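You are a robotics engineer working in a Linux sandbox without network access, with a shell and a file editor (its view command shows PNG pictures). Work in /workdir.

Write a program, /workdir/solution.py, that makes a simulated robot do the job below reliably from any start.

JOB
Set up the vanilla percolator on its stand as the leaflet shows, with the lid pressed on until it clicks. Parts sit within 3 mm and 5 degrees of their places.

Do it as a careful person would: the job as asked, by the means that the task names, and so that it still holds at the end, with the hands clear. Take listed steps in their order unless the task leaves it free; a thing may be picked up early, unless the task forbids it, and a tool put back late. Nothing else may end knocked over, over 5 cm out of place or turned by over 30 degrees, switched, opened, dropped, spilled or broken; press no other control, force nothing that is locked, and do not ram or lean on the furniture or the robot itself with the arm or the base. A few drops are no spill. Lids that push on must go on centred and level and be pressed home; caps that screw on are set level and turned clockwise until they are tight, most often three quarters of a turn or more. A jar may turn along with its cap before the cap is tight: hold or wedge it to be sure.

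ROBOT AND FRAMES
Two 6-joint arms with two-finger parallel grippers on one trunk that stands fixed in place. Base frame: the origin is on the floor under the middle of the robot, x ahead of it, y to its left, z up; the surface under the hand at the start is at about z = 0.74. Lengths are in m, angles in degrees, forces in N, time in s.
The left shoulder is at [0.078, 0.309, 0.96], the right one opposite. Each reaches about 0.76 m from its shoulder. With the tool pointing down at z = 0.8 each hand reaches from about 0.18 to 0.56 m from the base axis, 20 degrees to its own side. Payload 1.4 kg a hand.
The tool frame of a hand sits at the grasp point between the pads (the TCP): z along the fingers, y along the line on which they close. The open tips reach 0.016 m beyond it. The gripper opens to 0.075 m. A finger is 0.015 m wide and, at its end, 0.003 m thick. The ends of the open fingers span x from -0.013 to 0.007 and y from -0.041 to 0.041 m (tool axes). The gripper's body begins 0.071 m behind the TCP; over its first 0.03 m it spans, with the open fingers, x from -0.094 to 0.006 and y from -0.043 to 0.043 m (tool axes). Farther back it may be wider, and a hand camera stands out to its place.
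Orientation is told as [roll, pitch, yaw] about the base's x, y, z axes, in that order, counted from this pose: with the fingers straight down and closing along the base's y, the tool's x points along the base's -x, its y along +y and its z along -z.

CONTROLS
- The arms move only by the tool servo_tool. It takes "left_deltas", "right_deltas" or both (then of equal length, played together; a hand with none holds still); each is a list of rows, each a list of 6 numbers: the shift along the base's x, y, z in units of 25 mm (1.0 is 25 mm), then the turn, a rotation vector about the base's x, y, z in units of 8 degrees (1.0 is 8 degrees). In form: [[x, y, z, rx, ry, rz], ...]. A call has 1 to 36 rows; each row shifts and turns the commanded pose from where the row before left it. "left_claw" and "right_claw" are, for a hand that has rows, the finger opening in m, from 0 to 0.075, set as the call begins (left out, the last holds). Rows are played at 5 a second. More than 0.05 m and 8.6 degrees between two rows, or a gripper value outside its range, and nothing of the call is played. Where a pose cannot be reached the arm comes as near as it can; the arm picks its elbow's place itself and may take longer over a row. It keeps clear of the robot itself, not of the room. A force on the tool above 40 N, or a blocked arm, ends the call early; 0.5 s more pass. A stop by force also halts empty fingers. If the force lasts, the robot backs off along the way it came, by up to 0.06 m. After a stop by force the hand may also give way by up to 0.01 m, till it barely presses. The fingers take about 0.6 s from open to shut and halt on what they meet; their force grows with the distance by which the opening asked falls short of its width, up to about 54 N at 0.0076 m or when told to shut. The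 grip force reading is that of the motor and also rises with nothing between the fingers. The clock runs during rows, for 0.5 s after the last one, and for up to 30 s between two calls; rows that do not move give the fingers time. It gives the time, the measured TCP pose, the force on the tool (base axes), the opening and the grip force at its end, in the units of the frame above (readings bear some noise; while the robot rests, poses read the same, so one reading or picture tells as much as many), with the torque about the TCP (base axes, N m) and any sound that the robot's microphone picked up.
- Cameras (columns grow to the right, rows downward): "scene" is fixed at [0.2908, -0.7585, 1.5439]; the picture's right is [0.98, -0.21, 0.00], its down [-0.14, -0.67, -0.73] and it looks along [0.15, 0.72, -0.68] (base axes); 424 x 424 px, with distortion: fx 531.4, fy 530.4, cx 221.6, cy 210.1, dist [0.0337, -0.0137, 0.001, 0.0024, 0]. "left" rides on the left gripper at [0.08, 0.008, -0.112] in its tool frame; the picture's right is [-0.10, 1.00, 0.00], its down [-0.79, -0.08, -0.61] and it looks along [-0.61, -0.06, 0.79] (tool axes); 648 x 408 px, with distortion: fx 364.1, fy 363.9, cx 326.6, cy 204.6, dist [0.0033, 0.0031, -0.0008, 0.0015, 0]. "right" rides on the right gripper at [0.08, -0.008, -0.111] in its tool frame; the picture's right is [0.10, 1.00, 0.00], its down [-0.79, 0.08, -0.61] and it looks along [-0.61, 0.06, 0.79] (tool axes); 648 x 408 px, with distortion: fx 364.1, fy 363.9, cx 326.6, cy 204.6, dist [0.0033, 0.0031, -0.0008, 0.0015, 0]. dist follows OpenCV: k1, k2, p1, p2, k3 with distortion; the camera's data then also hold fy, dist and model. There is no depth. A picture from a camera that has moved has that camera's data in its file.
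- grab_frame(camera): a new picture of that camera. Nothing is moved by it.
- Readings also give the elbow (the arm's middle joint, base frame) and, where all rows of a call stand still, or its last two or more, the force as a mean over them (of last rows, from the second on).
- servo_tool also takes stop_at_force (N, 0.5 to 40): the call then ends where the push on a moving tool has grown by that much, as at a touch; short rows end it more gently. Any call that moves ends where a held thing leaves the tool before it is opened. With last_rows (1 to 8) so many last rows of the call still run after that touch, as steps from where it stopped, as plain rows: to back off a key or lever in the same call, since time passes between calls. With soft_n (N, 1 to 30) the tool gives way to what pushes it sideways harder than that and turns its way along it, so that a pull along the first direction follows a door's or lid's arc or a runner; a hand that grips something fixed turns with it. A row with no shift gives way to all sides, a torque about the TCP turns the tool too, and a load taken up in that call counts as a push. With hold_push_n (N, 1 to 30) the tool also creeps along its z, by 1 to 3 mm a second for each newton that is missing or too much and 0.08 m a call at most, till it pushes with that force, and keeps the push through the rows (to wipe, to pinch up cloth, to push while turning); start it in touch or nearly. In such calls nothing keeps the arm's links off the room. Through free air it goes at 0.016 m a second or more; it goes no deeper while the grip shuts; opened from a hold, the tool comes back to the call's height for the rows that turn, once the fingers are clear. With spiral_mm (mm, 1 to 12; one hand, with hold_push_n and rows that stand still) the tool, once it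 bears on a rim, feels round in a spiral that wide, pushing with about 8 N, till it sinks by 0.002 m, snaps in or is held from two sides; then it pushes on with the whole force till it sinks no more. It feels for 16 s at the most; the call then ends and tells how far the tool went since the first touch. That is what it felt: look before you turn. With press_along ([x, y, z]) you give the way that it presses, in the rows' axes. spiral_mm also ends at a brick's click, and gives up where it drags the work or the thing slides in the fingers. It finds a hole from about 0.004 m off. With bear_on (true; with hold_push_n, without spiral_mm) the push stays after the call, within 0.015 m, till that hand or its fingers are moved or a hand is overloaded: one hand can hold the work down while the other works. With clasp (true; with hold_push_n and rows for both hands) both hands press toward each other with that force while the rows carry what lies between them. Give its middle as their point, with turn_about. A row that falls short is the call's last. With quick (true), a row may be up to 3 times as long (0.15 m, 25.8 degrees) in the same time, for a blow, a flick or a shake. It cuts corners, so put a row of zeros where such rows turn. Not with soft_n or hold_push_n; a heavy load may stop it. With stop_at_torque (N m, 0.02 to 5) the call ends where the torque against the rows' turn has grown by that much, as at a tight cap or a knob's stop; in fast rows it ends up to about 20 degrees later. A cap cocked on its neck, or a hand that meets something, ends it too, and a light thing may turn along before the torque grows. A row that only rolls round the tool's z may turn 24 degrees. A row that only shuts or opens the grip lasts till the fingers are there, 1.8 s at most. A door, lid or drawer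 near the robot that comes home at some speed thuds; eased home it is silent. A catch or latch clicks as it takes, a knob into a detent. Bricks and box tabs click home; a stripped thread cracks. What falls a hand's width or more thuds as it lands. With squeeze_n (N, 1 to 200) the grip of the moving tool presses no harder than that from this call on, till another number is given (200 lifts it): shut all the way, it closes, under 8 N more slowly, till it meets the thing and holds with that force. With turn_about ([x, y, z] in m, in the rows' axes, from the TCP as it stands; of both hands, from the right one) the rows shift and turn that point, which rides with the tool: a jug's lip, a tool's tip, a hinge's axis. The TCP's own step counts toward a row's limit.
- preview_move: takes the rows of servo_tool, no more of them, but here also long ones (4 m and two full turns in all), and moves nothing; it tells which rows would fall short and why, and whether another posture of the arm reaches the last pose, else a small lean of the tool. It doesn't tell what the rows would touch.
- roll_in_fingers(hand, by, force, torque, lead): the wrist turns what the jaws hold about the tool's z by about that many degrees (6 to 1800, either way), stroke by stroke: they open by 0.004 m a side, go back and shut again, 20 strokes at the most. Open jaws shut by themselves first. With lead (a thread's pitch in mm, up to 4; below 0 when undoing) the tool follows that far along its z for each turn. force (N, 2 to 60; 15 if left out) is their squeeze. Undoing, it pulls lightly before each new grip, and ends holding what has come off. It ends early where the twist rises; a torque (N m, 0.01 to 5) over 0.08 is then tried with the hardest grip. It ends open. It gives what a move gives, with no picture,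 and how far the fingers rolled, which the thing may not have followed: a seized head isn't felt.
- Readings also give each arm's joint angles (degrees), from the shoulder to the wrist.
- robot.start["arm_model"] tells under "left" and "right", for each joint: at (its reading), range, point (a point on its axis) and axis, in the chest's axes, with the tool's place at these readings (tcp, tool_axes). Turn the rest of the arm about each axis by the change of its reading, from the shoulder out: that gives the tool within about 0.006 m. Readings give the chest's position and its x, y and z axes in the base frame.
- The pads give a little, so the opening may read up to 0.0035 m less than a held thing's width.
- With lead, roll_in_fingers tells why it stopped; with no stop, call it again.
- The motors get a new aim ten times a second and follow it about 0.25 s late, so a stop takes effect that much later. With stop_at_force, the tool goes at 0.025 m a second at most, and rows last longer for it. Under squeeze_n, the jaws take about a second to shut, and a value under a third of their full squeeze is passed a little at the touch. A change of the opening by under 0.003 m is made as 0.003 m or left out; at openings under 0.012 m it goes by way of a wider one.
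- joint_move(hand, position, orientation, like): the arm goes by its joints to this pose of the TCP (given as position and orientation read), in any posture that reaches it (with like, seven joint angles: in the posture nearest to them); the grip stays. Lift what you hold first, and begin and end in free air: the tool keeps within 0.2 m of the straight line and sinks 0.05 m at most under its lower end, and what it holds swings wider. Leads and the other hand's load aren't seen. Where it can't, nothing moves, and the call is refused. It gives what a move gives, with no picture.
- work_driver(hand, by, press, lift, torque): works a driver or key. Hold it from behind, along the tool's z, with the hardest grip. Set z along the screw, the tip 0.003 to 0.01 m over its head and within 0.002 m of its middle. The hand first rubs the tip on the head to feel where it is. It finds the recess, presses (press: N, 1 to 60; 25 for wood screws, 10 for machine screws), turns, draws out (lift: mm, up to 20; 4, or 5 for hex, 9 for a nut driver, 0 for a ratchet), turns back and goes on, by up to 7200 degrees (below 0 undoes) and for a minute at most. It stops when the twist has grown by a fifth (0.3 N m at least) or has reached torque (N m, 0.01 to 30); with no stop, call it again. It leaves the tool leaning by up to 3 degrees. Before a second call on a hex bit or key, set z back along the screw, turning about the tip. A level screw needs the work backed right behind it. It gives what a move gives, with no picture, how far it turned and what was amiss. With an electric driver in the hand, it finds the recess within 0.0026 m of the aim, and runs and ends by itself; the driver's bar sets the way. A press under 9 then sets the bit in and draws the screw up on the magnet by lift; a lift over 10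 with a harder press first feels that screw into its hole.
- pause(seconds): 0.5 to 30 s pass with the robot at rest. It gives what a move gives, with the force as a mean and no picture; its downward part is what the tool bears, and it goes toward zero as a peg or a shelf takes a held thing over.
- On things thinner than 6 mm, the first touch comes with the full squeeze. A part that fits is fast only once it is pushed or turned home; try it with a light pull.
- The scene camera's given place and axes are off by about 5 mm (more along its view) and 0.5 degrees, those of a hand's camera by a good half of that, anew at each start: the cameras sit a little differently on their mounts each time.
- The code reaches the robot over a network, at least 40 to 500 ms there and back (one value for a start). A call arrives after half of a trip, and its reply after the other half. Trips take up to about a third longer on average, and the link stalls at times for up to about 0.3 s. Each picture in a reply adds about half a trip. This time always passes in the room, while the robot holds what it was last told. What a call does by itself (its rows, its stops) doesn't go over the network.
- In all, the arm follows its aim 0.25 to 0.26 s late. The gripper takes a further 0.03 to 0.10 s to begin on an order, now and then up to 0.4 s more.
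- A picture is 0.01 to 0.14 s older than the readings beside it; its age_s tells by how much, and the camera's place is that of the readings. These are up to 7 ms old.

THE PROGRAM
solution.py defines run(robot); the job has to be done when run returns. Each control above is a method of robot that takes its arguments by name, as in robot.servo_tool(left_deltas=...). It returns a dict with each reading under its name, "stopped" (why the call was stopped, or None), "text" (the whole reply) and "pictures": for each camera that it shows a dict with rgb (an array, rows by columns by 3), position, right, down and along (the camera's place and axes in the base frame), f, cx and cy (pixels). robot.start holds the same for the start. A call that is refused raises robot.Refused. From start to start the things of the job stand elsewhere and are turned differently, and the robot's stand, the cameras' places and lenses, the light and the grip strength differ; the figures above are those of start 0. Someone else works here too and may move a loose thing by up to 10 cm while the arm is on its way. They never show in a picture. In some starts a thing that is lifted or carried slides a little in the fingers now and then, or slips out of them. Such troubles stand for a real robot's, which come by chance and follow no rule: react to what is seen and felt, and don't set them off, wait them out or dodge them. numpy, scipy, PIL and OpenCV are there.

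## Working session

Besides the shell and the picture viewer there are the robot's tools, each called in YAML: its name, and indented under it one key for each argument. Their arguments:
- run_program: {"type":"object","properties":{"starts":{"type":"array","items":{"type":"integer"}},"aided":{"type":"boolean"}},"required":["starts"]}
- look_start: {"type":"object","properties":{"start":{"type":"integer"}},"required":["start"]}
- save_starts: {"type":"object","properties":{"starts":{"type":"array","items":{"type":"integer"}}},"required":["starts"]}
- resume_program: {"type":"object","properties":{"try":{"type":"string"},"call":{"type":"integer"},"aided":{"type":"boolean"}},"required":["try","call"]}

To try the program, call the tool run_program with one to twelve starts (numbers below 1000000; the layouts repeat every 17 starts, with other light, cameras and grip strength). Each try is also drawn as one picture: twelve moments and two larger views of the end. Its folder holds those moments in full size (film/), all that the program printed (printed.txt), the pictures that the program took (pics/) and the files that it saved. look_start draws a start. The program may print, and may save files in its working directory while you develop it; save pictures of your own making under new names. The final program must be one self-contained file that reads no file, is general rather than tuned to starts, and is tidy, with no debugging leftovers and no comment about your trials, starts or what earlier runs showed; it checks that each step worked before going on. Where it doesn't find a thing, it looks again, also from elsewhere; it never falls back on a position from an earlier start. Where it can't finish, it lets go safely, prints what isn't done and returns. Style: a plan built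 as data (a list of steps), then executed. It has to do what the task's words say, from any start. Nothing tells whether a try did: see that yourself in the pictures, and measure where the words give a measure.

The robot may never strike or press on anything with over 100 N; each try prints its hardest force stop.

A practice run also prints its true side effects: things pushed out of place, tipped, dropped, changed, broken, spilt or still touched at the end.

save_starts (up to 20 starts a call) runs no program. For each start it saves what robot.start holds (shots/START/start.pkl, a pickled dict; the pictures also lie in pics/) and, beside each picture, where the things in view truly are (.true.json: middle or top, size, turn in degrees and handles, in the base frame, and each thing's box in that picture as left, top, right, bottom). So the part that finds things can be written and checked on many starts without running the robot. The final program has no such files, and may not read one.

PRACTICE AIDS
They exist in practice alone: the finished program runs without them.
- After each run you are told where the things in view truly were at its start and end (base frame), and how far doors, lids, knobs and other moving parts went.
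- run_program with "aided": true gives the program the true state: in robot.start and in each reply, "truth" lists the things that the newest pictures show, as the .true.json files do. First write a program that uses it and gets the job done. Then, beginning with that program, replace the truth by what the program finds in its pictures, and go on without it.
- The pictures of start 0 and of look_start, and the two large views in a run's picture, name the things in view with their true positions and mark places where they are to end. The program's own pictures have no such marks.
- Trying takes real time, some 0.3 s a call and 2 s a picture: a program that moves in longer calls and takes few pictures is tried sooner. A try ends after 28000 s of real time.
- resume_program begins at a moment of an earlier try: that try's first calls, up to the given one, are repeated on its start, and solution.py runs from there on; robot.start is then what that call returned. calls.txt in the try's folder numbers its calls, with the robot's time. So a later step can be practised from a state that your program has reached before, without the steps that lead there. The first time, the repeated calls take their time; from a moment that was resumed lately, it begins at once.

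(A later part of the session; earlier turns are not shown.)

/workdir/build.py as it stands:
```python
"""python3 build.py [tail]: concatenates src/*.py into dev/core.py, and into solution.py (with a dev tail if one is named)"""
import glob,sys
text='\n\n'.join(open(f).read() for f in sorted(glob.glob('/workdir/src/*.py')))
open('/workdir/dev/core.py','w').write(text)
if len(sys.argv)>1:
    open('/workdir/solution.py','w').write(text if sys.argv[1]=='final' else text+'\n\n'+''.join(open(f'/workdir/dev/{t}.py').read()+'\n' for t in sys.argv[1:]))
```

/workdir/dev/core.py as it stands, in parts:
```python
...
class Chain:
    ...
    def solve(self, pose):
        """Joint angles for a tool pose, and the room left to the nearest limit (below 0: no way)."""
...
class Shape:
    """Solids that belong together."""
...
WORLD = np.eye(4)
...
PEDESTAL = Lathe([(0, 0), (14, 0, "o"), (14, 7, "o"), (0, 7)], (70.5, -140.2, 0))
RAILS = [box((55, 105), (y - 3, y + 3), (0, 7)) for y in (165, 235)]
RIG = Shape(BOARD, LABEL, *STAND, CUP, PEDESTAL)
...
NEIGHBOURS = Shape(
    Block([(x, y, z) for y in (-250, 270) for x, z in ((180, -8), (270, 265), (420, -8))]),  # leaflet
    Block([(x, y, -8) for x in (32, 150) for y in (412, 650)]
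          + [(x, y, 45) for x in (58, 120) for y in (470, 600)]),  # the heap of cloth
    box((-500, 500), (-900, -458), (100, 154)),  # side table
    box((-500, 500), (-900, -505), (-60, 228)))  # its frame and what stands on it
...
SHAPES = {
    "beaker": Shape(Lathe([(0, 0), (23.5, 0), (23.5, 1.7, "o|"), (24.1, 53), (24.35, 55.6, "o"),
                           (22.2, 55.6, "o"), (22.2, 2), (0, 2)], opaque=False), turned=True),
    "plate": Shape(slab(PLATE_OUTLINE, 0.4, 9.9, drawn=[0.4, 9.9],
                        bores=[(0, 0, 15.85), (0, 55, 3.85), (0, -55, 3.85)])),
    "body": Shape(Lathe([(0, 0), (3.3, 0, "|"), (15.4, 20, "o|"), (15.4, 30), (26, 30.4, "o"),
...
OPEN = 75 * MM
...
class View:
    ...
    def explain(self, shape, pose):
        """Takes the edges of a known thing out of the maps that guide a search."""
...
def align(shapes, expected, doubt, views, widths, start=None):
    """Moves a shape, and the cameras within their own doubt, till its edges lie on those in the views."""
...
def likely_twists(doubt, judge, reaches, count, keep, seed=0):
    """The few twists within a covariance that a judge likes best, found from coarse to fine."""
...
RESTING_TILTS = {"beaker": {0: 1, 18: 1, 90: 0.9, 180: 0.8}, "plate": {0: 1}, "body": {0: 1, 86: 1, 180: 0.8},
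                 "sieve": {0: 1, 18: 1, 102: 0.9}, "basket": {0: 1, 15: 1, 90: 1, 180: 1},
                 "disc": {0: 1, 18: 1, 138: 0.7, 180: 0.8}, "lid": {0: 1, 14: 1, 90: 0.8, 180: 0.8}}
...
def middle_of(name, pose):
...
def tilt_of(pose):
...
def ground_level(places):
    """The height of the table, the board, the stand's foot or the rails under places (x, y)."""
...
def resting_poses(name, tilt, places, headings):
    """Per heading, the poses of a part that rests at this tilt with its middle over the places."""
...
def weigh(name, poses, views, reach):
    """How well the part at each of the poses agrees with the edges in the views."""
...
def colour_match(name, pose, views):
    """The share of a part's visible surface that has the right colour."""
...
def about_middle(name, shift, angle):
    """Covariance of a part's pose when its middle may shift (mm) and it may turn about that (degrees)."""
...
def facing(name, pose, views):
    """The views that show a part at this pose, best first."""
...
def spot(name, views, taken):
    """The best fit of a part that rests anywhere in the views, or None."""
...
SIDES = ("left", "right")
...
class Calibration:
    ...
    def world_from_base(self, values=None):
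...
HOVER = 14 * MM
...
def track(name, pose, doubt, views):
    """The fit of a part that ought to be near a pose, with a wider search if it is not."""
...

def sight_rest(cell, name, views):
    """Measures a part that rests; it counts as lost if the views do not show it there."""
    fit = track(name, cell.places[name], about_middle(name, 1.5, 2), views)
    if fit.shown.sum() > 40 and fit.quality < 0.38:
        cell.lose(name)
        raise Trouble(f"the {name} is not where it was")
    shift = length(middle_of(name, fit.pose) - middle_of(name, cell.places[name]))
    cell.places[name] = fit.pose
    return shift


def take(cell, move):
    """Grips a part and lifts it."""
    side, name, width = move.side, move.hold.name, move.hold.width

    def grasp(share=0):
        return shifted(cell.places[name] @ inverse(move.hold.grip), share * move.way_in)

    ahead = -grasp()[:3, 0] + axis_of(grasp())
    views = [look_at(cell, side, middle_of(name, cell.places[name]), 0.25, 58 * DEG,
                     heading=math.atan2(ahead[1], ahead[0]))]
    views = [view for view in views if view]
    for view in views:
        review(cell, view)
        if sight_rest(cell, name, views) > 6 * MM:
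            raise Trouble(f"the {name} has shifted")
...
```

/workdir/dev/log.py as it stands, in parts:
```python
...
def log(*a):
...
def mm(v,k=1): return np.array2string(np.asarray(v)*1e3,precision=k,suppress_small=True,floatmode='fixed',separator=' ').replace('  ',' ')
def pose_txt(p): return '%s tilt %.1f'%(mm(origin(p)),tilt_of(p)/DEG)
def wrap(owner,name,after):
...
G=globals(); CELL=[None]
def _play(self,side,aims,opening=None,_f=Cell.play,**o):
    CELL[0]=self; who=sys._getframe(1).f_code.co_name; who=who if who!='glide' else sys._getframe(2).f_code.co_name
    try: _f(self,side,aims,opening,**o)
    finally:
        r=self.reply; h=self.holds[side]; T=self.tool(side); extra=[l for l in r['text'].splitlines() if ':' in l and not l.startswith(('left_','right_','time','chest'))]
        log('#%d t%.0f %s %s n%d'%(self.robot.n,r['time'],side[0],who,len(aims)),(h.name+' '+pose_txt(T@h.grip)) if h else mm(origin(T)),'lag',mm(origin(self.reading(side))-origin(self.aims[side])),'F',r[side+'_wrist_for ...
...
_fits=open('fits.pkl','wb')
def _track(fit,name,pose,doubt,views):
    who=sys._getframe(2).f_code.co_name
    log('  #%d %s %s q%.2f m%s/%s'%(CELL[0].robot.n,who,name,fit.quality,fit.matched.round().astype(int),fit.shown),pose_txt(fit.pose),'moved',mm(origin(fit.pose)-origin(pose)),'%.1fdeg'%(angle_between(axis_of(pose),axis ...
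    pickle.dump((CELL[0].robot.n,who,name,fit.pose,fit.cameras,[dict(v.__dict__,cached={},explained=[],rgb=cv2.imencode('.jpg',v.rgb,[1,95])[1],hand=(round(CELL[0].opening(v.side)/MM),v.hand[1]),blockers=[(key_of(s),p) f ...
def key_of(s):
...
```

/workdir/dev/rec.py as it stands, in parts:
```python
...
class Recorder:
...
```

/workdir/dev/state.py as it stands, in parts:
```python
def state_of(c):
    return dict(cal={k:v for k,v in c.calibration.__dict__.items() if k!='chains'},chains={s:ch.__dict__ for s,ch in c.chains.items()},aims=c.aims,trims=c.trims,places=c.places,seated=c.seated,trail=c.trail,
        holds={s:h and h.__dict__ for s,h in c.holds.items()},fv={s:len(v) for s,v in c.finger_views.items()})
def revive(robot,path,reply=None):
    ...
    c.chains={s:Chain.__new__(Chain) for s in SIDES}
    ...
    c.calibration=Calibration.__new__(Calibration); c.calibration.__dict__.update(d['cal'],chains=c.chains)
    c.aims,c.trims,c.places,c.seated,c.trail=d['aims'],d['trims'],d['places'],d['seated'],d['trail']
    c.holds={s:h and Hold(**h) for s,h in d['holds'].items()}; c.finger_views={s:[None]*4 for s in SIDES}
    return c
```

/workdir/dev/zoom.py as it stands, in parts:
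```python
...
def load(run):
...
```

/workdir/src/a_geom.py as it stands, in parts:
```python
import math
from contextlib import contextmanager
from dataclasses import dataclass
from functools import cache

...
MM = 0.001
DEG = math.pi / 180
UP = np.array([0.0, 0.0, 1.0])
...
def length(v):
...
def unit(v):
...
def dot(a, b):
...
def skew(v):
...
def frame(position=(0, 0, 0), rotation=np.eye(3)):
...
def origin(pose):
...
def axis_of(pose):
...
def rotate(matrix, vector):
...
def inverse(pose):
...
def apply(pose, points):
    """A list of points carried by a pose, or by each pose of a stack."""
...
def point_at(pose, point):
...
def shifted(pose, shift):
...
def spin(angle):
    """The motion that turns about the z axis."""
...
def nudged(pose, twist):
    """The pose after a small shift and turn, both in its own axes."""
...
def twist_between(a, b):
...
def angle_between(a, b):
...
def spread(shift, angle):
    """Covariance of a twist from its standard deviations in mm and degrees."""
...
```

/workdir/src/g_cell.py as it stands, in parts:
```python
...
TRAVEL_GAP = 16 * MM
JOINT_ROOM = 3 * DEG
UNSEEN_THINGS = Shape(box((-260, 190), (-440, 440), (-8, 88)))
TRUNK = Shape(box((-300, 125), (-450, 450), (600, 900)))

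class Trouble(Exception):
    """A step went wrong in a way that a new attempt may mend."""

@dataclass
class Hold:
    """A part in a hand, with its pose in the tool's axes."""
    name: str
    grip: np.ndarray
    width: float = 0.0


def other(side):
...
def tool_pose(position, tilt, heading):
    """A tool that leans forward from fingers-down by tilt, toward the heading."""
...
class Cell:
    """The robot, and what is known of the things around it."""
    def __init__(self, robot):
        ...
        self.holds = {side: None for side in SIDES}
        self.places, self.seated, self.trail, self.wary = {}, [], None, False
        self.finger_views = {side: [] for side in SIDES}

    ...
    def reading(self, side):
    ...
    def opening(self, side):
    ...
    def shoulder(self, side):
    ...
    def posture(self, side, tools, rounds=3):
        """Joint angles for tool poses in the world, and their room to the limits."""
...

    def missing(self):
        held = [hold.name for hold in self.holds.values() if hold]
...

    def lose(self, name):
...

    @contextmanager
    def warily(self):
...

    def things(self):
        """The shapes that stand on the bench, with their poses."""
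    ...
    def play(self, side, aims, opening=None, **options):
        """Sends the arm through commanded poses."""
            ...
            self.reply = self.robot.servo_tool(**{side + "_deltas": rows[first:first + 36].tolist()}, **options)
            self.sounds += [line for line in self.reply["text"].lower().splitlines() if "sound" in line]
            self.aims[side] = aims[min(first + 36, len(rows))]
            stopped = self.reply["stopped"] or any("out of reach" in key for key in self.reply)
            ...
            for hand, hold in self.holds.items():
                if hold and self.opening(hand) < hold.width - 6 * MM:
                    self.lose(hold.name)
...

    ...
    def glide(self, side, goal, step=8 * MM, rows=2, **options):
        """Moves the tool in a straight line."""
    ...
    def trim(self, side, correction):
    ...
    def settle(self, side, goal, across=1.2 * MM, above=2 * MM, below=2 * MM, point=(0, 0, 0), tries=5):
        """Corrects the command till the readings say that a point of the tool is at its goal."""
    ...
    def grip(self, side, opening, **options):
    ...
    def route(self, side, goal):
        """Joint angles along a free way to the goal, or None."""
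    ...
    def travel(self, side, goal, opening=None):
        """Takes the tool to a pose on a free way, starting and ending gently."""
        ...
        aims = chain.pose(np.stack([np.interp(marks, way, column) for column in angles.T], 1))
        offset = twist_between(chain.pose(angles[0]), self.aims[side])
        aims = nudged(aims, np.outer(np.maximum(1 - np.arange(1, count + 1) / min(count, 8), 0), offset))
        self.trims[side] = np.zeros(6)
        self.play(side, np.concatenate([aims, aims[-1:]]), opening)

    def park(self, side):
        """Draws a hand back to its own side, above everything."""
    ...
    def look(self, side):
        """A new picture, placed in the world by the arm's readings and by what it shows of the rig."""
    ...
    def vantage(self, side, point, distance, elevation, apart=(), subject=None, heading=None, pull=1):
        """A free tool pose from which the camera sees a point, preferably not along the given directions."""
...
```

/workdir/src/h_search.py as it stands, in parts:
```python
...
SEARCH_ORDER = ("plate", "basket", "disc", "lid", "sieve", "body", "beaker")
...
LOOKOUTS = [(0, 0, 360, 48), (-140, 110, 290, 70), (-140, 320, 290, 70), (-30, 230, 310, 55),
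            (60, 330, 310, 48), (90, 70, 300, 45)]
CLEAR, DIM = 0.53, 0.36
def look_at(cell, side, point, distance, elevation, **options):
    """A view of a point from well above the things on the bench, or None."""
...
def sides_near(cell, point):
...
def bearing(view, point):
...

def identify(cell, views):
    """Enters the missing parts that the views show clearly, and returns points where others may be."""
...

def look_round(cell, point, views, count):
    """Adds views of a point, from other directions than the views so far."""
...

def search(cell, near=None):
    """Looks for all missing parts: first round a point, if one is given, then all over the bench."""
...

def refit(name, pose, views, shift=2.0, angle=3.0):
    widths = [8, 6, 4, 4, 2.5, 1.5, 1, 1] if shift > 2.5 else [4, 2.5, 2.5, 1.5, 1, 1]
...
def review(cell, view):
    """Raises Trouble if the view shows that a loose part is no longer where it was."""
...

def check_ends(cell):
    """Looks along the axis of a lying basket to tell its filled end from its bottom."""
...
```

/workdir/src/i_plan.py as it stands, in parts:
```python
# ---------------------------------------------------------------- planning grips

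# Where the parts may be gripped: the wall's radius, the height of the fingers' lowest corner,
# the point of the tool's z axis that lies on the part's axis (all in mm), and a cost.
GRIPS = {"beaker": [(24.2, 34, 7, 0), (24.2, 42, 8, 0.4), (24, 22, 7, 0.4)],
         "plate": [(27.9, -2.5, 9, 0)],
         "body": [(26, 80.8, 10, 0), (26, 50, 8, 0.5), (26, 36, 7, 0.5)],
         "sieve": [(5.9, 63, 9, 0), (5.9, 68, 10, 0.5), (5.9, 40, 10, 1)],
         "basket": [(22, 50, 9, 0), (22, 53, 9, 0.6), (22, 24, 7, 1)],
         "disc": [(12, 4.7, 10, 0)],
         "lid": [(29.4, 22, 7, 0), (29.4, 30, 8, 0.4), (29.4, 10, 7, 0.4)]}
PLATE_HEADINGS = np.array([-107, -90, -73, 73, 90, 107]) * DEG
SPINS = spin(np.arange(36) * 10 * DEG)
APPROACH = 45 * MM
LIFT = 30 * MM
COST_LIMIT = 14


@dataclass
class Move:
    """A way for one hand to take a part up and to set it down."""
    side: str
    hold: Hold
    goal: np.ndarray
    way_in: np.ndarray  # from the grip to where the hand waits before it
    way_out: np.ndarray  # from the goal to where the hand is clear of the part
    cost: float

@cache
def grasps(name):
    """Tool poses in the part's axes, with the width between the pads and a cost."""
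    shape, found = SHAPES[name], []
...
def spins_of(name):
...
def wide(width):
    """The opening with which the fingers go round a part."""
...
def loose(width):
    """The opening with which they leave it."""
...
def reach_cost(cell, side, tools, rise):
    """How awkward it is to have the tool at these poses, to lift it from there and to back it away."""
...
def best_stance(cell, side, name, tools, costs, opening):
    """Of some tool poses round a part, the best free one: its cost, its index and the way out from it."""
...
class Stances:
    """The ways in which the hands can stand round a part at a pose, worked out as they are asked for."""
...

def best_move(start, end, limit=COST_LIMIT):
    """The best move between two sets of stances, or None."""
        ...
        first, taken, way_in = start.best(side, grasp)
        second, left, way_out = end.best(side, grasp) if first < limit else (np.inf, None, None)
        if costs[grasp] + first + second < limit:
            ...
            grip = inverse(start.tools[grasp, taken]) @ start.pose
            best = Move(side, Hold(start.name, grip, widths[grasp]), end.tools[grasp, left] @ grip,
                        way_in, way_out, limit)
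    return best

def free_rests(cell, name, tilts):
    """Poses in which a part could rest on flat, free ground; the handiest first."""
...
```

```bash
cd /workdir; export OMP_NUM_THREADS=1 OPENBLAS_NUM_THREADS=1; cp -r src /tmp/src_012; python3 - <<'E'
import re
def sub(path,old,new,count=1):
    s=open(path).read(); assert s.count(old)>=1,(path,old); open(path,'w').write(s.replace(old,new,count))
g='src/g_cell.py'
sub(g,'''        self.places, self.seated, self.trail, self.wary = {}, [], None, False
''','''        self.places, self.last_seen, self.seated, self.wary = {}, {}, [], False
''')
s=open(g).read()
a=s.index('    def missing(self):'); b=s.index('    @contextmanager')
s=s[:a]+'''    def holder(self, name):
        return next((side for side, hold in self.holds.items() if hold and hold.name == name), None)

    def missing(self):
        return [name for name in SHAPES if name not in self.places and not self.holder(name)]

    def unseat(self, name):
        """Takes back that a part, and whatever came after it, is in its seat."""
        if name in self.seated:
            del self.seated[self.seated.index(name):]

    def lose(self, name):
        """Forgets where a part is, but for a pose at which to begin the search."""
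        side = self.holder(name)
        if side:
            self.last_seen[name], self.holds[side] = self.tool(side) @ self.holds[side].grip, None
        else:
            self.last_seen[name] = self.places.pop(name)
        self.unseat(name)

    @contextmanager
    def supposing(self, places):
        """Plans as if some parts were elsewhere."""
        real, self.places = self.places, self.places | places
        try:
            yield
        finally:
            self.places = real

'''+s[b:]
open(g,'w').write(s)
sub(g,'''            self.sounds += [line for line in self.reply["text"].lower().splitlines() if "sound" in line]
''','''            self.sounds += [str(self.reply["heard"])] if "heard" in self.reply else []
''')
sub(g,'hold.width - 6 * MM:','hold.width - 8.5 * MM:')
sub(g,'''        offset = twist_between(chain.pose(angles[0]), self.aims[side])
        aims = nudged(aims, np.outer(np.maximum(1 - np.arange(1, count + 1) / min(count, 8), 0), offset))
        self.trims[side] = np.zeros(6)
        self.play(side, np.concatenate([aims, aims[-1:]]), opening)
''','''        sag = UP * LOAD_SAG * bool(self.holds[side])
        offset = twist_between(shifted(chain.pose(angles[0]), sag), self.aims[side])
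        fading = np.maximum(1 - np.arange(1, count + 1) / min(count, 8), 0)
        aims = nudged(shifted(aims, sag), np.outer(fading, offset))
        self.trims[side] = np.r_[sag, 0, 0, 0]
        self.play(side, np.concatenate([aims, aims[-1:]]), None if self.holds[side] else opening)
''')
sub(g,'JOINT_ROOM = 3 * DEG\n','JOINT_ROOM = 3 * DEG\nLOAD_SAG = 4 * MM\n')

h='src/h_search.py'
s=open(h).read()
a=s.index('def identify'); b=s.index('def look_round')
s=s[:a]+'''def track(name, pose, doubt, views, wider=None):
    """The fit of a part that ought to be near a pose, with a wider search if it is not."""
    fit = align(SHAPES[name], pose, doubt, views, [4, 4, 2.5, 2.5, 1.5, 1, 1])

    def judge(twists, reach):
        return weigh(name, nudged(pose, twists), views, reach)

    for room, enough in [(9 * doubt, 0.55)] + ([] if wider is None else [(wider, 0.45)]):
        for twist in likely_twists(room, judge, (20, 12, 9, 6, 3), 600, 3) if fit.quality < enough else ():
            rival = align(SHAPES[name], pose, room, views, [4, 2.5, 2.5, 1.5, 1, 1],
                          (nudged(pose, twist), [view.pose for view in views]))
            if rival.quality > fit.quality + 0.05 and rival.matched.sum() > 0.8 * fit.matched.sum():
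                fit = rival
    return fit


def convincing(fit):
    return fit.quality > CLEAR and fit.matched.sum() > 70 and (fit.cover > 0.3).sum() > 1


def recall(cell, name, views):
    """The fit of a lost part that is in its seat or where it was last seen after all, or None."""
    for pose in (cell.last_seen[name], seat_of(cell, name)) if name in cell.last_seen else ():
        near = facing(name, pose, views)[:3]
        fit = near and track(name, pose, about_middle(name, 2, 3), near)
        if fit and convincing(fit) and colour_match(name, fit.pose, near) > 0.5:
            return fit
    return None


def identify(cell, views):
    """Enters the missing parts that the views show clearly, and returns points where others may be."""
    hints = []
    for name in [name for name in SEARCH_ORDER if name in cell.missing()]:
        for view in views:
            for shape, pose in [(RIG, WORLD)] + cell.things()[1:]:
                view.explain(shape, pose)
        fit = recall(cell, name, views) or spot(name, views, cell.things())
        if fit and convincing(fit):
            cell.places[name] = fit.pose
        elif fit and fit.quality > DIM:
            hints.append(middle_of(name, fit.pose))
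    for view in views:
        view.cached.clear()
    return hints


'''+s[b:]
a=s.index('def search'); b=s.index('def refit')
s=s[:a]+'''def survey(cell, varied):
    """Views of the whole bench."""
    views = []
    for side, sense in (("right", -1), ("left", 1)):
        for x, y, distance, elevation in LOOKOUTS:
            point = np.array([x, sense * y, 15]) * MM
            apart = [bearing(view, point) for view in views[-1:]] if varied else []
            view = look_at(cell, side, point, distance * MM, elevation * DEG, apart=apart)
            views += [view] if view else []
    return views


def search(cell):
    """Looks for all missing parts: first where one was last seen, then all over the bench."""
    for attempt in range(4):
        if not cell.missing():
            return
        name, views = cell.missing()[0], []
        if attempt == 0 and name in cell.last_seen:
            point = middle_of(name, cell.last_seen[name])
            point[2] = origin(seat_of(cell, name))[2] if length(point[:2]) < 0.05 else 0.02
            look_round(cell, point, views, 2)
        else:
            views = survey(cell, varied=attempt == 2)
        for hint in identify(cell, views):
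            if cell.missing():
                look_round(cell, hint, views, 2)
                identify(cell, views[-2:] + facing("disc", frame(hint), views[:-2])[:2])
    if cell.missing():
        raise Impasse(f"cannot find the {' and the '.join(cell.missing())}")


'''+s[b:]
s=s.replace('def check_ends(cell):','''def sight_rest(cell, name, views):
    """Measures a part that rests and returns its shift. It counts as lost if the views do not show it there."""
    fit = track(name, cell.places[name], about_middle(name, 1.5, 2), views)
    if fit.shown.sum() > 40 and fit.quality < 0.36:
        cell.lose(name)
        raise Trouble(f"the {name} is not where it was")
    shift = length(middle_of(name, fit.pose) - middle_of(name, cell.places[name]))
    cell.places[name] = fit.pose
    return shift


def sight_load(cell, side, views):
    """Measures how a part sits in the fingers. Tells whether the views showed it."""
    hold, tool = cell.holds[side], cell.tool(side)
    carry = np.kron(np.eye(2), hold.grip[:3, :3].T)
    carry[:3, 3:] = -hold.grip[:3, :3].T @ skew(origin(hold.grip))
    fit = track(hold.name, tool @ hold.grip, carry @ spread([2, 1, 2], [1.5, 4, 1.5]) @ carry.T, views,
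                carry @ spread([7, 1.5, 7], [3, 25, 3]) @ carry.T)
    if fit.quality < 0.38 or fit.matched.sum() < 25:
        return False
    hold.grip = inverse(tool) @ fit.pose
    return True


def check_ends(cell):''')
open(h,'w').write(s)
sub(g,'''@dataclass
class Hold:''','''class Impasse(Exception):
    """The job cannot be taken any further."""


@dataclass
class Hold:''')

i='src/i_plan.py'
sub(i,'''# ---------------------------------------------------------------- planning grips

''','''# ---------------------------------------------------------------- planning grips


@dataclass(frozen=True)
class Seat:
    """How a part comes to rest. Heights are in mm."""
    onto: str | None = None  # the part on whose axis it sits; None: the stand
    height: float = 0  # of the seat over the origin of that part
    clear: float = 0  # over the seat, where the part first comes near something
    gates: tuple = ()  # over the seat, where it has to enter a narrow opening
    drop: float = 0  # over the seat, where the fingers have to let go


SEATS = {"beaker": Seat(None, 16.3, clear=4.5, gates=(4.5,)),
         "plate": Seat(None, 85.8, clear=17.5, gates=(17.5,)),
         "body": Seat("plate", -20, clear=30, gates=(10,)),
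         "sieve": Seat("body", 33.6, clear=56, gates=(56,)),
         "basket": Seat("sieve", 4, clear=78, gates=(78, 52), drop=6),
         "disc": Seat("sieve", 68, clear=14, gates=(14,)),
         "lid": Seat("body", 81.4, clear=34, gates=(8,))}
BODY_IN_CUP = frame(np.array([-50, 245.3, 1.7]) * MM)

''')
sub(i,'[(26, 80.8, 10, 0), (26, 50, 8, 0.5), (26, 36, 7, 0.5)]','[(26, 50, 8, 0), (26, 40, 7, 0.2), (29, 65, 8, 0.8)]')
sub(i,'APPROACH = 45 * MM\n','APPROACH = 45 * MM\nHOVER = 14 * MM\n')
sub(i,'''    way_in: np.ndarray  # from the grip to where the hand waits before it
    way_out: np.ndarray  # from the goal to where the hand is clear of the part
''','''    way_in: np.ndarray  # from the grip to where the hand waits before it
''')
sub(i,'second, left, way_out = end.best','second, left, _ = end.best')
sub(i,'''end.tools[grasp, left] @ grip,
                        way_in, way_out, limit)''','''end.tools[grasp, left] @ grip, way_in, limit)''')
sub(i,'''@cache
def grasps''','''def seat_of(cell, name):
    """The pose in which a part is to sit, going by what is already in place."""
    onto, height = SEATS[name].onto, SEATS[name].height
    below = cell.places[onto] if onto in cell.seated else seat_of(cell, onto) if onto else WORLD
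    return below @ frame(UP * height * MM)


def in_seat(cell, name):
    """Whether a part, as it was last measured, sits where it belongs."""
    if name not in cell.places:
        return False
    pose = cell.places[name]
    miss = middle_of(name, pose) - middle_of(name, seat_of(cell, name))
    square = SHAPES[name].turned or abs(pose[1, 0]) < math.sin(3 * DEG)
    return length(miss[:2]) < 2.7 * MM and abs(miss[2]) < 3 * MM and tilt_of(pose) < 4.5 * DEG and square


@cache
def grasps''')
sub(i,'''def best_move(''','''def seat_stances(cell, name):
    seat = SEATS[name]
    pose = frame(origin(seat_of(cell, name)) + UP * seat.drop * MM)
    return Stances(cell, name, pose, (seat.clear - seat.drop) * MM + HOVER, loose)


def best_move(''')
s=open(i).read()
a=s.index('def free_rests')
s=s[:a]+'''def free_rests(cell, name, pose):
    """Poses in which a part that is now at this pose could rest on free ground; the handiest first."""
    places = np.mgrid[-220:101:40, -280:281:40].reshape(2, -1).T * MM
    places = places[(places[:, 0] < -90 * MM) | (abs(places[:, 1]) > 150 * MM)]
    others = [(shape, place) for shape, place in cell.things() if shape is not SHAPES[name]]
    others += [(Shape(PEDESTAL, *RAILS), WORLD), (NEIGHBOURS, WORLD)]
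    steep = min(tilt_of(pose) / DEG + 30, 120)
    tilts = [86] if name == "body" else [tilt for tilt in RESTING_TILTS[name] if tilt == 0 or 60 < tilt < steep]
    found = [(-1, BODY_IN_CUP)] if name == "body" else []
    for tilt in tilts:
        headings = np.arange(0, 360, 30 if tilt or not SHAPES[name].turned else 360) * DEG
        for rest in resting_poses(name, tilt, places, headings).reshape(-1, 4, 4):
            cloud = apply(rest, SHAPES[name].cloud[::4])
            room = min(shape.distance(apply(inverse(place), cloud), 60 * MM).min() for shape, place in others)
            if np.ptp(ground_level(cloud)) < 1.5 * MM and room > 25 * MM:
                middle = middle_of(name, rest)
                found.append((length(middle - middle_of(name, pose)) + 0.5 * length(middle - [-0.08, 0, 0])
                              + 0.08 * angle_between(axis_of(rest), [1, 0, 0]) - 3 * room + tilt * MM, rest))
    rests = [rest for _, rest in sorted(found, key=lambda item: item[0])]
    return rests[:30] + rests[30::max(1, len(rests) // 60)]


def best_relay(cell, start, end):
    """A move to a place from which the part can better be taken on, or None."""
    best, fallback, limit = None, None, 2 * COST_LIMIT
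    for tried, rest in enumerate(free_rests(cell, start.name, start.pose)):
        stop = Stances(cell, start.name, rest)
        first = best_move(start, stop, min(limit, COST_LIMIT))
        second = first and best_move(stop, end, min(limit - first.cost, COST_LIMIT))
        if second:
            best, limit = first, first.cost + second.cost
        elif first and not fallback and angle_between(axis_of(rest), axis_of(start.pose)) > 50 * DEG:
            fallback = first
        if best and limit < 4 + 0.25 * tried:
            break
    return best or fallback


def best_release(cell, side, pose, seat):
    """For a held part and its place: the part's rotation, the way out for the hand and the drop, or None."""
    hold = cell.holds[side]
    for drop in seat.drop + np.array([0, 3, 6]):
        tools = shifted(pose, UP * drop * MM) @ spins_of(hold.name) @ inverse(hold.grip)
        costs = reach_cost(cell, side, tools, (seat.clear - drop) * MM + HOVER)
        cost, index, way_out = best_stance(cell, side, hold.name, tools, costs, loose(hold.width))
        if cost < COST_LIMIT:
            return (tools[index] @ hold.grip)[:3, :3], way_out, drop * MM
    return None
'''
open(i,'w').write(s)
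E
cat > src/j_work.py <<'E'
# ---------------------------------------------------------------- handling the parts

SQUEEZE = 30


def take(cell, move):
    """Grips a part and lifts it clear."""
    side, name, width = move.side, move.hold.name, move.hold.width

    def grasp(share=0):
        return shifted(cell.places[name] @ inverse(move.hold.grip), share * move.way_in)

    ahead = axis_of(grasp()) - grasp()[:3, 0]
    view = look_at(cell, side, middle_of(name, cell.places[name]), 0.25, 58 * DEG,
                   heading=math.atan2(ahead[1], ahead[0]))
    views = [view] if view else []
    if view:
        review(cell, view)
        if sight_rest(cell, name, views) > 6 * MM:
            raise Trouble(f"the {name} has shifted")
    cell.travel(side, grasp(1), wide(width))
    cell.settle(side, grasp(1), 3 * MM, 4 * MM, 3 * MM)
    away = cell.tool(side)
    try:
        for share in (0.3, 0):
            views.append(cell.look(side))
            review(cell, views[-1])
            pose = cell.places[name]
            if sight_rest(cell, name, views[-1:]) > 5 * MM:
                raise Trouble(f"the {name} has shifted")
            cell.places[name] = refit(name, pose, views).pose
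            cell.glide(side, grasp(share), 5 * MM, 3)
            cell.settle(side, grasp(share), 1.5 * MM, (1.2 + 6 * share) * MM, 2 * MM)
        if not width - 7.5 * MM < cell.grip(side, 0, squeeze_n=SQUEEZE) < width + 7.5 * MM:
            cell.grip(side, wide(width))
            cell.lose(name)
            raise Trouble(f"the fingers missed the {name}")
    except Trouble:
        cell.glide(side, away)
        raise
    pose, cell.sounds = cell.places.pop(name), []
    cell.holds[side] = Hold(name, inverse(cell.tool(side)) @ pose, cell.opening(side))
    rise = LIFT
    if length(origin(pose)[:2]) < 20 * MM:
        rise = max(rise, (origin(seat_of(cell, name)) - origin(pose))[2] + SEATS[name].clear * MM + 8 * MM)
    lifted = shifted(cell.tool(side), UP * rise)
    cell.trim(side, np.r_[UP * 2 * LOAD_SAG, 0, 0, 0])
    cell.glide(side, lifted, 4 * MM)
    sight_load(cell, side, [cell.look(side)])


def post_observer(cell, side, name, pose):
    """Brings the other hand's camera to where it sees a part from the side. Tells whether it is there."""
    mate, point = other(side), point_at(pose, [0, 0, 10 * MM])
    own = unit((point - origin(cell.calibration.camera(side, cell.reading(side)))) * [1, 1, 0])
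    across = np.cross(UP, own) * np.sign(dot(np.cross(UP, own), point - cell.shoulder(mate)))
    blockers = [(shape, place) for shape, place in cell.blockers(mate) if shape is not SHAPES[name]]
    tool = cell.vantage(mate, point, 0.26, 28 * DEG, subject=(SHAPES[name], pose, blockers),
                        heading=math.atan2(across[1], across[0]), pull=2)
    if tool is None or cell.route(mate, tool) is None:
        return False
    cell.travel(mate, tool, OPEN)
    return True


class Descent:
    """A held part on its way down to its seat, or to a resting place if one is given."""

    def __init__(self, cell, side, release, seat, rest=None):
        self.cell, self.side, self.seat, self.rest, self.eyes = cell, side, seat, rest, [side]
        self.hold = cell.holds[side]
        self.rotation, self.way_out, self.drop = release

    def place(self):
        return seat_of(self.cell, self.hold.name) if self.rest is None else self.rest

    def goal(self, height):
        """The tool's pose with the part that far over its place. Past the last opening it makes for the middle."""
        gates = np.array(self.seat.gates or [0]) * MM
        aim = np.clip(height, 0, gates.max())
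        position = point_at(self.place(), UP * aim) + UP * (height - aim)
        if self.seat.onto and height < gates.min():
            position[:2] *= 0.5 + 0.5 * aim / gates.min()
        return frame(position, self.rotation) @ inverse(self.hold.grip)

    def tip(self):
        return origin(self.hold.grip)

    def height(self):
        return point_at(self.cell.tool(self.side), self.tip())[2] - origin(self.place())[2]

    def views(self):
        """Fresh views, placed by the part on which this one is to sit."""
        cell, onto = self.cell, self.seat.onto
        views = [cell.look(side) for side in self.eyes]
        if onto:
            fit = track(onto, cell.places[onto], about_middle(onto, 0.8, 1), views)
            if fit.quality > 0.45:
                cell.places[onto] = fit.pose
                for view, camera in zip(views, fit.cameras):
                    view.pose, view.doubt = camera, spread(0.1, 0.02)
            elif fit.quality < 0.2 and fit.shown.sum() > 80:
                cell.lose(onto)
                raise Trouble(f"the {onto} is no longer in its seat")
        return views

    def hover(self, height, across):
        self.cell.glide(self.side, self.goal(height), 4 * MM, 3)
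        self.cell.settle(self.side, self.goal(height), across, 1.5 * MM, 2.5 * MM, self.tip())

    def sink(self, height):
        """Goes down to a height, easing the part past a rim that it meets. Tells whether it got there."""
        cell, side, goal = self.cell, self.side, self.goal(height)
        cell.glide(side, goal, 3 * MM, 3)
        for nudge in range(6):
            miss = cell.miss(side, goal, self.tip())
            if self.height() < max(height + 2.8 * MM, self.drop + 2.2 * MM):
                cell.trim(side, miss * [0.5, 0.5, 0.7, 0, 0, 0])
                return True
            stir = rotate(spin(2.4 * nudge), [0.5 * MM * nudge, 0, 0])
            cell.trim(side, np.r_[1.3 * miss[:2], -0.8 * MM, 0, 0, 0])
            cell.glide(side, shifted(goal, stir), rows=3)
        return False

    def sink_by_stages(self, height):
        top = self.height()
        stages = np.linspace(top, height, 1 + math.ceil(abs(top - height) / (15 * MM)))[1:]
        return all(self.sink(stage) for stage in stages)

    def lower(self):
        """Takes the part from over its place down to it, measuring before each opening."""
        for gate in np.array(self.seat.gates) * MM:
            if gate > self.drop:
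                if self.height() > gate + 16 * MM and not self.sink_by_stages(gate + 12 * MM):
                    return False
                self.hover(gate + 4 * MM, 1.5 * MM)
                sight_load(self.cell, self.side, self.views())
                self.cell.settle(self.side, self.goal(gate + 4 * MM), 0.8 * MM, 2 * MM, 3 * MM, self.tip(), 4)
                if not self.sink(max(gate - 4.5 * MM, self.drop - MM)):
                    return False
        return self.sink_by_stages(self.drop - MM)

    def enter(self):
        """Brings the part over its place and down into it."""
        cell, side, name = self.cell, self.side, self.hold.name
        top = self.seat.clear * MM + HOVER
        cell.park(other(side))
        cell.travel(side, self.goal(top + 4 * MM))
        cell.settle(side, self.goal(top + 4 * MM), 3 * MM, 5 * MM, 5 * MM, self.tip())
        if self.seat.gates and post_observer(cell, side, name, cell.tool(side) @ self.hold.grip):
            self.eyes.append(other(side))
        for _ in range(4):
            if not sight_load(cell, side, self.views()) and self.rest is None:
                raise Trouble(f"cannot see how the {name} sits in the fingers")
            self.hover(top - 5 * MM, 1.5 * MM)
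            try:
                if self.lower():
                    return
            except Trouble:
                self.back_out(top)
                raise
            self.back_out(top)
        raise Trouble(f"the {name} does not go in")

    def back_out(self, top):
        """Goes straight up again, with the part or, if it has slipped, without it."""
        cell, side = self.cell, self.side
        if not cell.holds[side]:
            cell.grip(side, loose(self.hold.width))
        cell.trim(side, np.r_[UP * 5 * MM, 0, 0, 0])
        cell.glide(side, shifted(cell.tool(side), UP * max(0, top + 6 * MM - self.height())), 4 * MM)

    def run(self):
        """Sets the part down, lets go and measures where it has come to rest."""
        cell, side, name = self.cell, self.side, self.hold.name
        self.enter()
        tool = cell.tool(side)
        cell.places[name], cell.holds[side] = shifted(tool @ self.hold.grip, -UP * self.height()), None
        cell.grip(side, loose(self.hold.width))
        cell.trim(side, np.r_[UP * 4 * MM, 0, 0, 0])
        cell.glide(side, shifted(tool, self.way_out), 5 * MM)
        sight_rest(cell, name, self.views())


def set_down(cell, side, wish=None):
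    """Leaves a held part on free ground; if it can be, in the pose that is wished."""
    hold = cell.holds[side]
    for rest in ([] if wish is None else [wish]) + free_rests(cell, hold.name, cell.tool(side) @ hold.grip):
        seat = Seat(clear=30, gates=(10,)) if hold.name == "body" and tilt_of(rest) < 45 * DEG else Seat()
        release = best_release(cell, side, rest, seat)
        if release:
            return Descent(cell, side, release, seat, rest).run()
    raise Trouble(f"there is no place to set the {hold.name} down")


def empty_hands(cell):
    for side in SIDES:
        if cell.holds[side]:
            set_down(cell, side)


def present_stances(cell, name):
    """The stances round a part as it rests now."""
    if name == "basket" and 45 * DEG < tilt_of(cell.places[name]) < 135 * DEG:
        check_ends(cell)
    return Stances(cell, name, cell.places[name])


def relay(cell, start, end):
    """Puts a part where it can be gripped in a way that suits its seat. Tells whether there was such a place."""
    move = best_relay(cell, start, end)
    if move:
        take(cell, move)
        set_down(cell, move.side, move.goal)
    return bool(move)


def fetch(cell, name):
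    """Takes a part up in a grip with which it can be put in its seat, and returns the hand."""
    empty_hands(cell)
    for _ in range(4):
        start, end = present_stances(cell, name), seat_stances(cell, name)
        move = best_move(start, end)
        if move:
            take(cell, move)
            return move.side
        if not relay(cell, start, end):
            break
    raise Trouble(f"no hand can bring the {name} to its seat")
E
cat > src/k_run.py <<'E'
# ---------------------------------------------------------------- pressing

# The arm is soft, so a command straight down would push at a slant and tip the percolator over.
# Each joint is therefore offset by just what its share of the wanted force takes.
JOINT_STIFFNESS = np.array([80, 80, 80, 10, 10, 10.0])  # N m per radian
FINGERTIP = np.array([5, 0, 16]) * MM
LID_TOP = 43.4 * MM
PRESS_FORCES = np.arange(4, 37, 4)


def clicked(cell):
    return any(word in sound for sound in cell.sounds for word in ("snap", "click"))


def pressing_stance(cell):
    """The hand and the most upright tool pose with which both fingertips rest on the lid, beside its knob."""
    top = point_at(cell.places["lid"], UP * LID_TOP)
    for lean in np.arange(20, 50, 2) * DEG:
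        for side in sides_near(cell, top):
            ahead = unit((top - cell.shoulder(side)) * [1, 1, 0])
            tool = tool_pose(top - 12 * MM * ahead, lean, math.atan2(ahead[1], ahead[0])) @ frame(-FINGERTIP)
            if cell.posture(side, np.array([tool, shifted(tool, UP * 22 * MM)]))[1].min() > 4 * DEG:
                return side, tool, ahead
    raise Impasse("no hand reaches the top of the lid")


def push(cell, side, direction):
    """Pushes with the fingertips, harder step by step, till a click is heard or they start to wander."""
    chain, base, touch = cell.chains[side], inverse(cell.calibration.world_from_base()), cell.tool(side)
    angles = chain.solve(cell.reading(side))[0]
    links = chain.links(angles)
    levers = point_at(base @ touch, FINGERTIP) - point_at(links, chain.points)
    give = dot(np.cross(levers, rotate(base, direction)), rotate(links, chain.axes)) / JOINT_STIFFNESS
    reached = 0
    for force in PRESS_FORCES:
        cell.play(side, chain.pose(angles + np.outer(np.linspace(reached, force, 5)[1:], give)))
        reached = force
        if clicked(cell) or length(cell.miss(side, touch, FINGERTIP)[:2]) > 5 * MM:
            break
    cell.play(side, chain.pose(angles + np.outer(np.linspace(reached, 0, 12)[1:], give)))


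# ---------------------------------------------------------------- the job

ATTEMPTS = 7


def make_way(cell):
    """Sets forward any part that the growing percolator would put out of reach."""
    empty_hands(cell)
    for index, name in enumerate(SEATS):
        if index and length(middle_of(name, cell.places[name])[:2]) < 0.2:
            with cell.supposing({below: seat_of(cell, below) for below in list(SEATS)[:index]}):
                end = seat_stances(cell, name)
                shut_in = not best_move(Stances(cell, name, cell.places[name]), end, COST_LIMIT / 2)
            if shut_in:
                relay(cell, present_stances(cell, name), end)


def install(cell, name):
    """Puts a part in its seat."""
    if not in_seat(cell, name):
        side = cell.holder(name) or fetch(cell, name)
        hold = cell.holds[side]
        hold.tries += 1
        release = best_release(cell, side, frame(origin(seat_of(cell, name))), SEATS[name])
        if not release or hold.tries > 2:
            set_down(cell, side)
            raise Trouble(f"the {name} needs a new grip")
        Descent(cell, side, release, SEATS[name]).run()
        if not in_seat(cell, name):
            raise Trouble(f"the {name} does not sit right")
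    if name not in cell.seated:
        cell.seated.append(name)


def press_lid(cell):
    """Presses the lid down till it clicks."""
    if clicked(cell):
        return
    side, tool, ahead = pressing_stance(cell)
    cell.park(other(side))
    cell.travel(side, shifted(tool, UP * 22 * MM), 28 * MM)
    try:
        for height, across in ((22 * MM, 2.5 * MM), (5 * MM, 1.5 * MM)):
            cell.glide(side, shifted(tool, UP * height), 4 * MM)
            cell.settle(side, shifted(tool, UP * height), across, point=FINGERTIP)
        cell.glide(side, shifted(tool, -UP * 3 * MM), 2 * MM)
        push(cell, side, ahead * math.tan(10 * DEG) - UP)
    finally:
        cell.trims[side] = np.zeros(6)
        cell.glide(side, shifted(tool, UP * 25 * MM), 6 * MM)
    if not clicked(cell):
        inspect(cell)
        raise Trouble("the lid has not clicked")


def inspect(cell):
    """Looks at the percolator from both sides, and takes back each step whose part is out of its seat."""
    middle = middle_of("body", cell.places["body"])
    views = [view for side in SIDES for view in [look_at(cell, side, middle, 0.3, 25 * DEG)] if view]
    for name in ("plate", "body", "lid"):
        sight_rest(cell, name, views)
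        if not in_seat(cell, name):
            cell.unseat(name)
            raise Trouble(f"the {name} is out of its seat")


def withdraw(cell):
    """Leaves nothing in the hands, and takes them clear of everything."""
    for side in SIDES:
        for action in (set_down, Cell.park) if cell.holds[side] else (Cell.park,):
            try:
                action(cell, side)
            except (Trouble, cell.robot.Refused) as trouble:
                print(f"While withdrawing: {trouble}.")


@dataclass(frozen=True)
class Step:
    text: str
    action: Callable
    parts: tuple = ()


PLAN = [Step("find the parts", search),
        Step("bring hidden parts forward", make_way),
        Step("stand the beaker in the ring", install, ("beaker",)),
        Step("put the bridge plate on the pins", install, ("plate",)),
        Step("hang the body in the plate", install, ("body",)),
        Step("lower the sieve into the body", install, ("sieve",)),
        Step("slide the basket over the stem", install, ("basket",)),
        Step("put the spreader disc on the stem", install, ("disc",)),
        Step("put the lid on", install, ("lid",)),
        Step("press the lid till it clicks", press_lid),
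        Step("check the percolator", inspect)]


def execute(cell, plan):
    """Works through the steps, going back to one that has come undone. Returns those that are left."""
    index, failures = 0, Counter()
    while index < len(plan) and failures[index] < ATTEMPTS:
        step = plan[index]
        try:
            search(cell)
            step.action(cell, *step.parts)
            index += 1
        except (Trouble, cell.robot.Refused) as trouble:
            print(f"Trying to {step.text}: {trouble}.")
            failures[index] += 1
            index = next((number for number in range(index) if not set(plan[number].parts) <= set(cell.seated)), index)
        except Impasse as impasse:
            print(f"Giving up: {impasse}.")
            break
    return plan[index:]


def run(robot):
    cell = Cell(robot)
    left = execute(cell, PLAN)
    withdraw(cell)
    print("Not done: " + "; ".join(step.text for step in left) + "." if left else "The percolator is set up.")
E
python3 - <<'E'
def sub(path,old,new,count=1):
    s=open(path).read(); assert s.count(old)>=1,(path,old); open(path,'w').write(s.replace(old,new,count))
sub('/workdir/src/a_geom.py','import math\n','import math\nfrom collections import Counter\nfrom collections.abc import Callable\n')
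sub('/workdir/src/g_cell.py','    width: float = 0.0\n','    width: float\n    tries: int = 0  # at putting it in its seat with this grip\n')
E
python3 build.py; cat dev/t10.py; cat dev/mkcells.py
```

```text
from core import *; import pickle,glob,sys,time
SEAT=dict(beaker=(16.5,20.8),plate=(85,103),body=(65,95),sieve=(98,155),basket=(108,180),disc=(166,180),lid=(145,180))
def txt(n,m):
    T=inverse(m.hold.grip); al=angle_between(axis_of(T),-UP)/DEG*np.sign(-T[2,0])
    return '%s %s a%.0f c%.1f'%(n[:3],m.side[0],al,m.cost)
for a in sys.argv[1:]:
    c=pickle.load(open(glob.glob(f'/workdir/runs/01[01]_start{a}')[0]+'/cell.pkl','rb')); o=[]; t=time.time(); first=dict(c.places)
    for n,(z,e) in SEAT.items():
        seat=frame([0,0,z*MM]); B=Stances(c,n,seat,(e-z+14)*MM,loose); m=best_move(Stances(c,n,c.places[n]),B)
        if m:
            if m.cost>2.5: o.append(txt(n,m))
        if not m or m.cost>5:
            now=c.places; c.places=first; m=best_relay(c,Stances(c,n,c.places[n]),B); c.places=now
            o.append('RELAY '+(txt(n,m)+' to %s %s'%((middle_of(n,m.goal)*1e3).round(),axis_of(m.goal).round(1)) if m else n+' NONE'))
        c.places[n]=frame([0,0,(102 if n=='basket' else z)*MM])
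    print(int(a)%17,' | '.join(o),'%.0fs'%(time.time()-t))
from core import *; from replay import *; import glob,os,sys
class Fake:
    def grab_frame(s,camera): return s.r
for p in sorted(glob.glob('/workdir/runs/01[01]*')):
    run=os.path.basename(p); R=records(run); f=Fake(); f.start=next(R)[2]; c=Cell(f)
    for n,k,r in R:
        if n=='grab_frame': f.r=r; c.look(k['camera'])
        else: c.reply=r
    c.places=pickle.load(open(p+'/found.pkl','rb')); c.robot=None; c.finger_views=None; c.reply={k:v for k,v in c.reply.items() if k!='pictures'}
    pickle.dump(c,open(p+'/cell.pkl','wb'))
```

```bash
cd /workdir; export OMP_NUM_THREADS=1 OPENBLAS_NUM_THREADS=1; python3 - <<'E'
def sub(path,old,new,count=1):
    s=open(path).read(); assert s.count(old)>=1,(path,old); open(path,'w').write(s.replace(old,new,count))
k='src/k_run.py'
s=open(k).read(); a=s.index('def inspect'); b=s.index('def withdraw')
s=s[:a]+'''def inspect(cell):
    """Looks at the finished percolator from both sides."""
    views = views_of_stack(cell)
    for name in ("plate", "body", "lid"):
        sight_rest(cell, name, views)
        if not in_seat(cell, name):
            raise Impasse(f"the {name} is out of its seat")


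'''+s[b:]
s=s.replace('''        inspect(cell)
        raise Trouble("the lid has not clicked")''','''        sight_rest(cell, "lid", views_of_stack(cell))
        if not in_seat(cell, "lid"):
            cell.unseat("lid")
        raise Trouble("the lid has not clicked")''')
s=s.replace('''def press_lid(cell):''','''def views_of_stack(cell):
    views = [look_at(cell, side, middle_of("body", cell.places["body"]) + UP * 0.02, 0.3, 25 * DEG) for side in SIDES]
    return [view for view in views if view]


def press_lid(cell):''')
open(k,'w').write(s)
sub('dev/log.py',"extra=[l for l in r['text'].splitlines() if ':' in l and not l.startswith(('left_','right_','time','chest'))]","extra=[l for l in r['text'].splitlines() if ':' in l and not l.startswith(('left','right','time','chest','stop'))]")
sub('dev/log.py',"""'sd',mm(np.sqrt(np.diag(fit.doubt))[:3]),""","")
sub('dev/log.py',"def _track(fit,name,pose,doubt,views):","def _track(fit,name,pose,doubt,views,*_):")
sub('dev/log.py',"who=sys._getframe(2).f_code.co_name\n    log('  #","who=sys._getframe(2).f_code.co_name\n    if not views: return\n    log('  #")
sub('dev/state.py',"seated=c.seated,trail=c.trail,","seated=c.seated,last_seen=c.last_seen,sounds=c.sounds,")
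sub('dev/state.py',"c.seated,c.trail=d['aims'],d['trims'],d['places'],d['seated'],d['trail']","c.seated,c.last_seen=d['aims'],d['trims'],d['places'],d['seated'],d.get('last_seen',{}); c.sounds=d.get('sounds',[])")
E
cat > dev/x4.py <<'E'
import os
def _step(step):
    def action(c,*parts):
        log('=====',step.text); pickle.dump(state_of(c),open('state_%d.pkl'%c.robot.n,'wb')); step.action(c,*parts)
    return Step(step.text,action,step.parts)
for _n in ('take','set_down','check_ends','push'):
    def _w(f,n):
        def g(*a,**k): log('--',n); return f(*a,**k)
        return g
    G[_n]=_w(G[_n],_n)
wrap(G,'best_relay',lambda m,c,a,b:log('RELAY',a.name,m and '%s cost %.1f to %s'%(m.side,m.cost,pose_txt(m.goal))))
print=lambda *a,_p=print:(log('PRINT',*a),_p(*a))
def run(robot):
    robot=Recorder(robot); plan=[_step(s) for s in PLAN]
    if os.path.exists('/workdir/dev/resume.txt'):
        path,first=open('/workdir/dev/resume.txt').read().split(); c=revive(robot,path); plan=plan[int(first):]
    else: c=Cell(robot)
    CELL[0]=c
    try:
        left=execute(c,plan); withdraw(c)
        print('LEFT' if left else 'DONE',[s.text for s in left[:1]],round(time.time()-_T0),round(time.process_time()))
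    except Exception:
        log(traceback.format_exc()); print(traceback.format_exc()[-400:])
E
cat > dev/t10.py <<'E'
from core import *; import pickle,glob,sys,time
def txt(n,m):
    T=inverse(m.hold.grip); al=angle_between(axis_of(T),-UP)/DEG*np.sign(-T[2,0])
    return '%s %s a%.0f h%.0f c%.1f'%(n[:3],m.side[0],al,origin(T)[2]*1e3,m.cost)
for a in sys.argv[1:]:
    c=pickle.load(open(glob.glob(f'/workdir/runs/01[01]_start{a}')[0]+'/cell.pkl','rb')); o=[]; t=time.time(); first=dict(c.places); c.seated=[]
    for n in SEATS:
        B=seat_stances(c,n); m=best_move(Stances(c,n,c.places[n]),B)
        if m:
            if m.cost>2.5 or n=='body': o.append(txt(n,m))
        if not m or m.cost>7:
            now=c.places; c.places=first; m=best_relay(c,Stances(c,n,c.places[n]),B); c.places=now
            o.append('RELAY '+(txt(n,m)+' to %s %s'%((middle_of(n,m.goal)*1e3).round(),axis_of(m.goal).round(1)) if m else n+' NONE'))
        c.places[n]=seat_of(c,n); c.seated.append(n)
    print(int(a)%17,' | '.join(o),'%.0fs'%(time.time()-t),flush=True)
E
python3 build.py state rec log x4; cd dev; ls ../runs | grep -E "^01[01]" | tr '\n' ' '; (python3 t10.py 34 35 36 37 38 39 40 41 > /tmp/o1 2>&1 & python3 t10.py 42 43 44 45 46 47 49 50 > /tmp/o2 2>&1; wait; cat /tmp/o1 /tmp/o2)
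```

```text
010_start34 010_start35 010_start36 010_start37 010_start38 010_start39 010_start40 010_start41 010_start42 011_start43 011_start44 011_start45 011_start46 011_start47 011_start49 011_start50 0 bod l a38 h56 c0.2 | dis l a45 h20 c3.1 2s
1 bod l a45 h80 c1.3 | RELAY dis r a30 h21 c1.2 to [-180.   -0.   -2.] [-0.  0.  1.] 3s
2 bod l a37 h56 c0.2 | bas r a-60 h62 c4.6 3s
3 bod l a52 h79 c1.7 2s
4 bod r a60 h77 c1.8 | RELAY bas r a120 h46 c1.9 to [ -60. -280.   22.] [ 1. -0.  0.] | dis l a52 h18 c5.9 3s
5 bod l a37 h56 c0.2 | RELAY dis l a52 h18 c2.6 to [-180.   -0.   -2.] [-0. -0.  1.] 2s
6 bod r a38 h56 c0.2 3s
7 bod l a37 h56 c0.2 2s
8 bod l a38 h56 c0.2 2s
9 bod r a38 h56 c0.2 2s
10 bod l a52 h79 c1.4 2s
11 bod r a38 h56 c0.2 2s
12 bod r a38 h56 c0.2 3s
13 bod r a38 h56 c0.2 | RELAY bas r a120 h46 c2.0 to [ -60. -280.   22.] [ 1. -0.  0.] 3s
15 bod r a38 h56 c0.2 2s
16 pla l a45 h12 c3.0 | bod l a38 h56 c0.5 | dis l a52 h18 c2.8 2s
```

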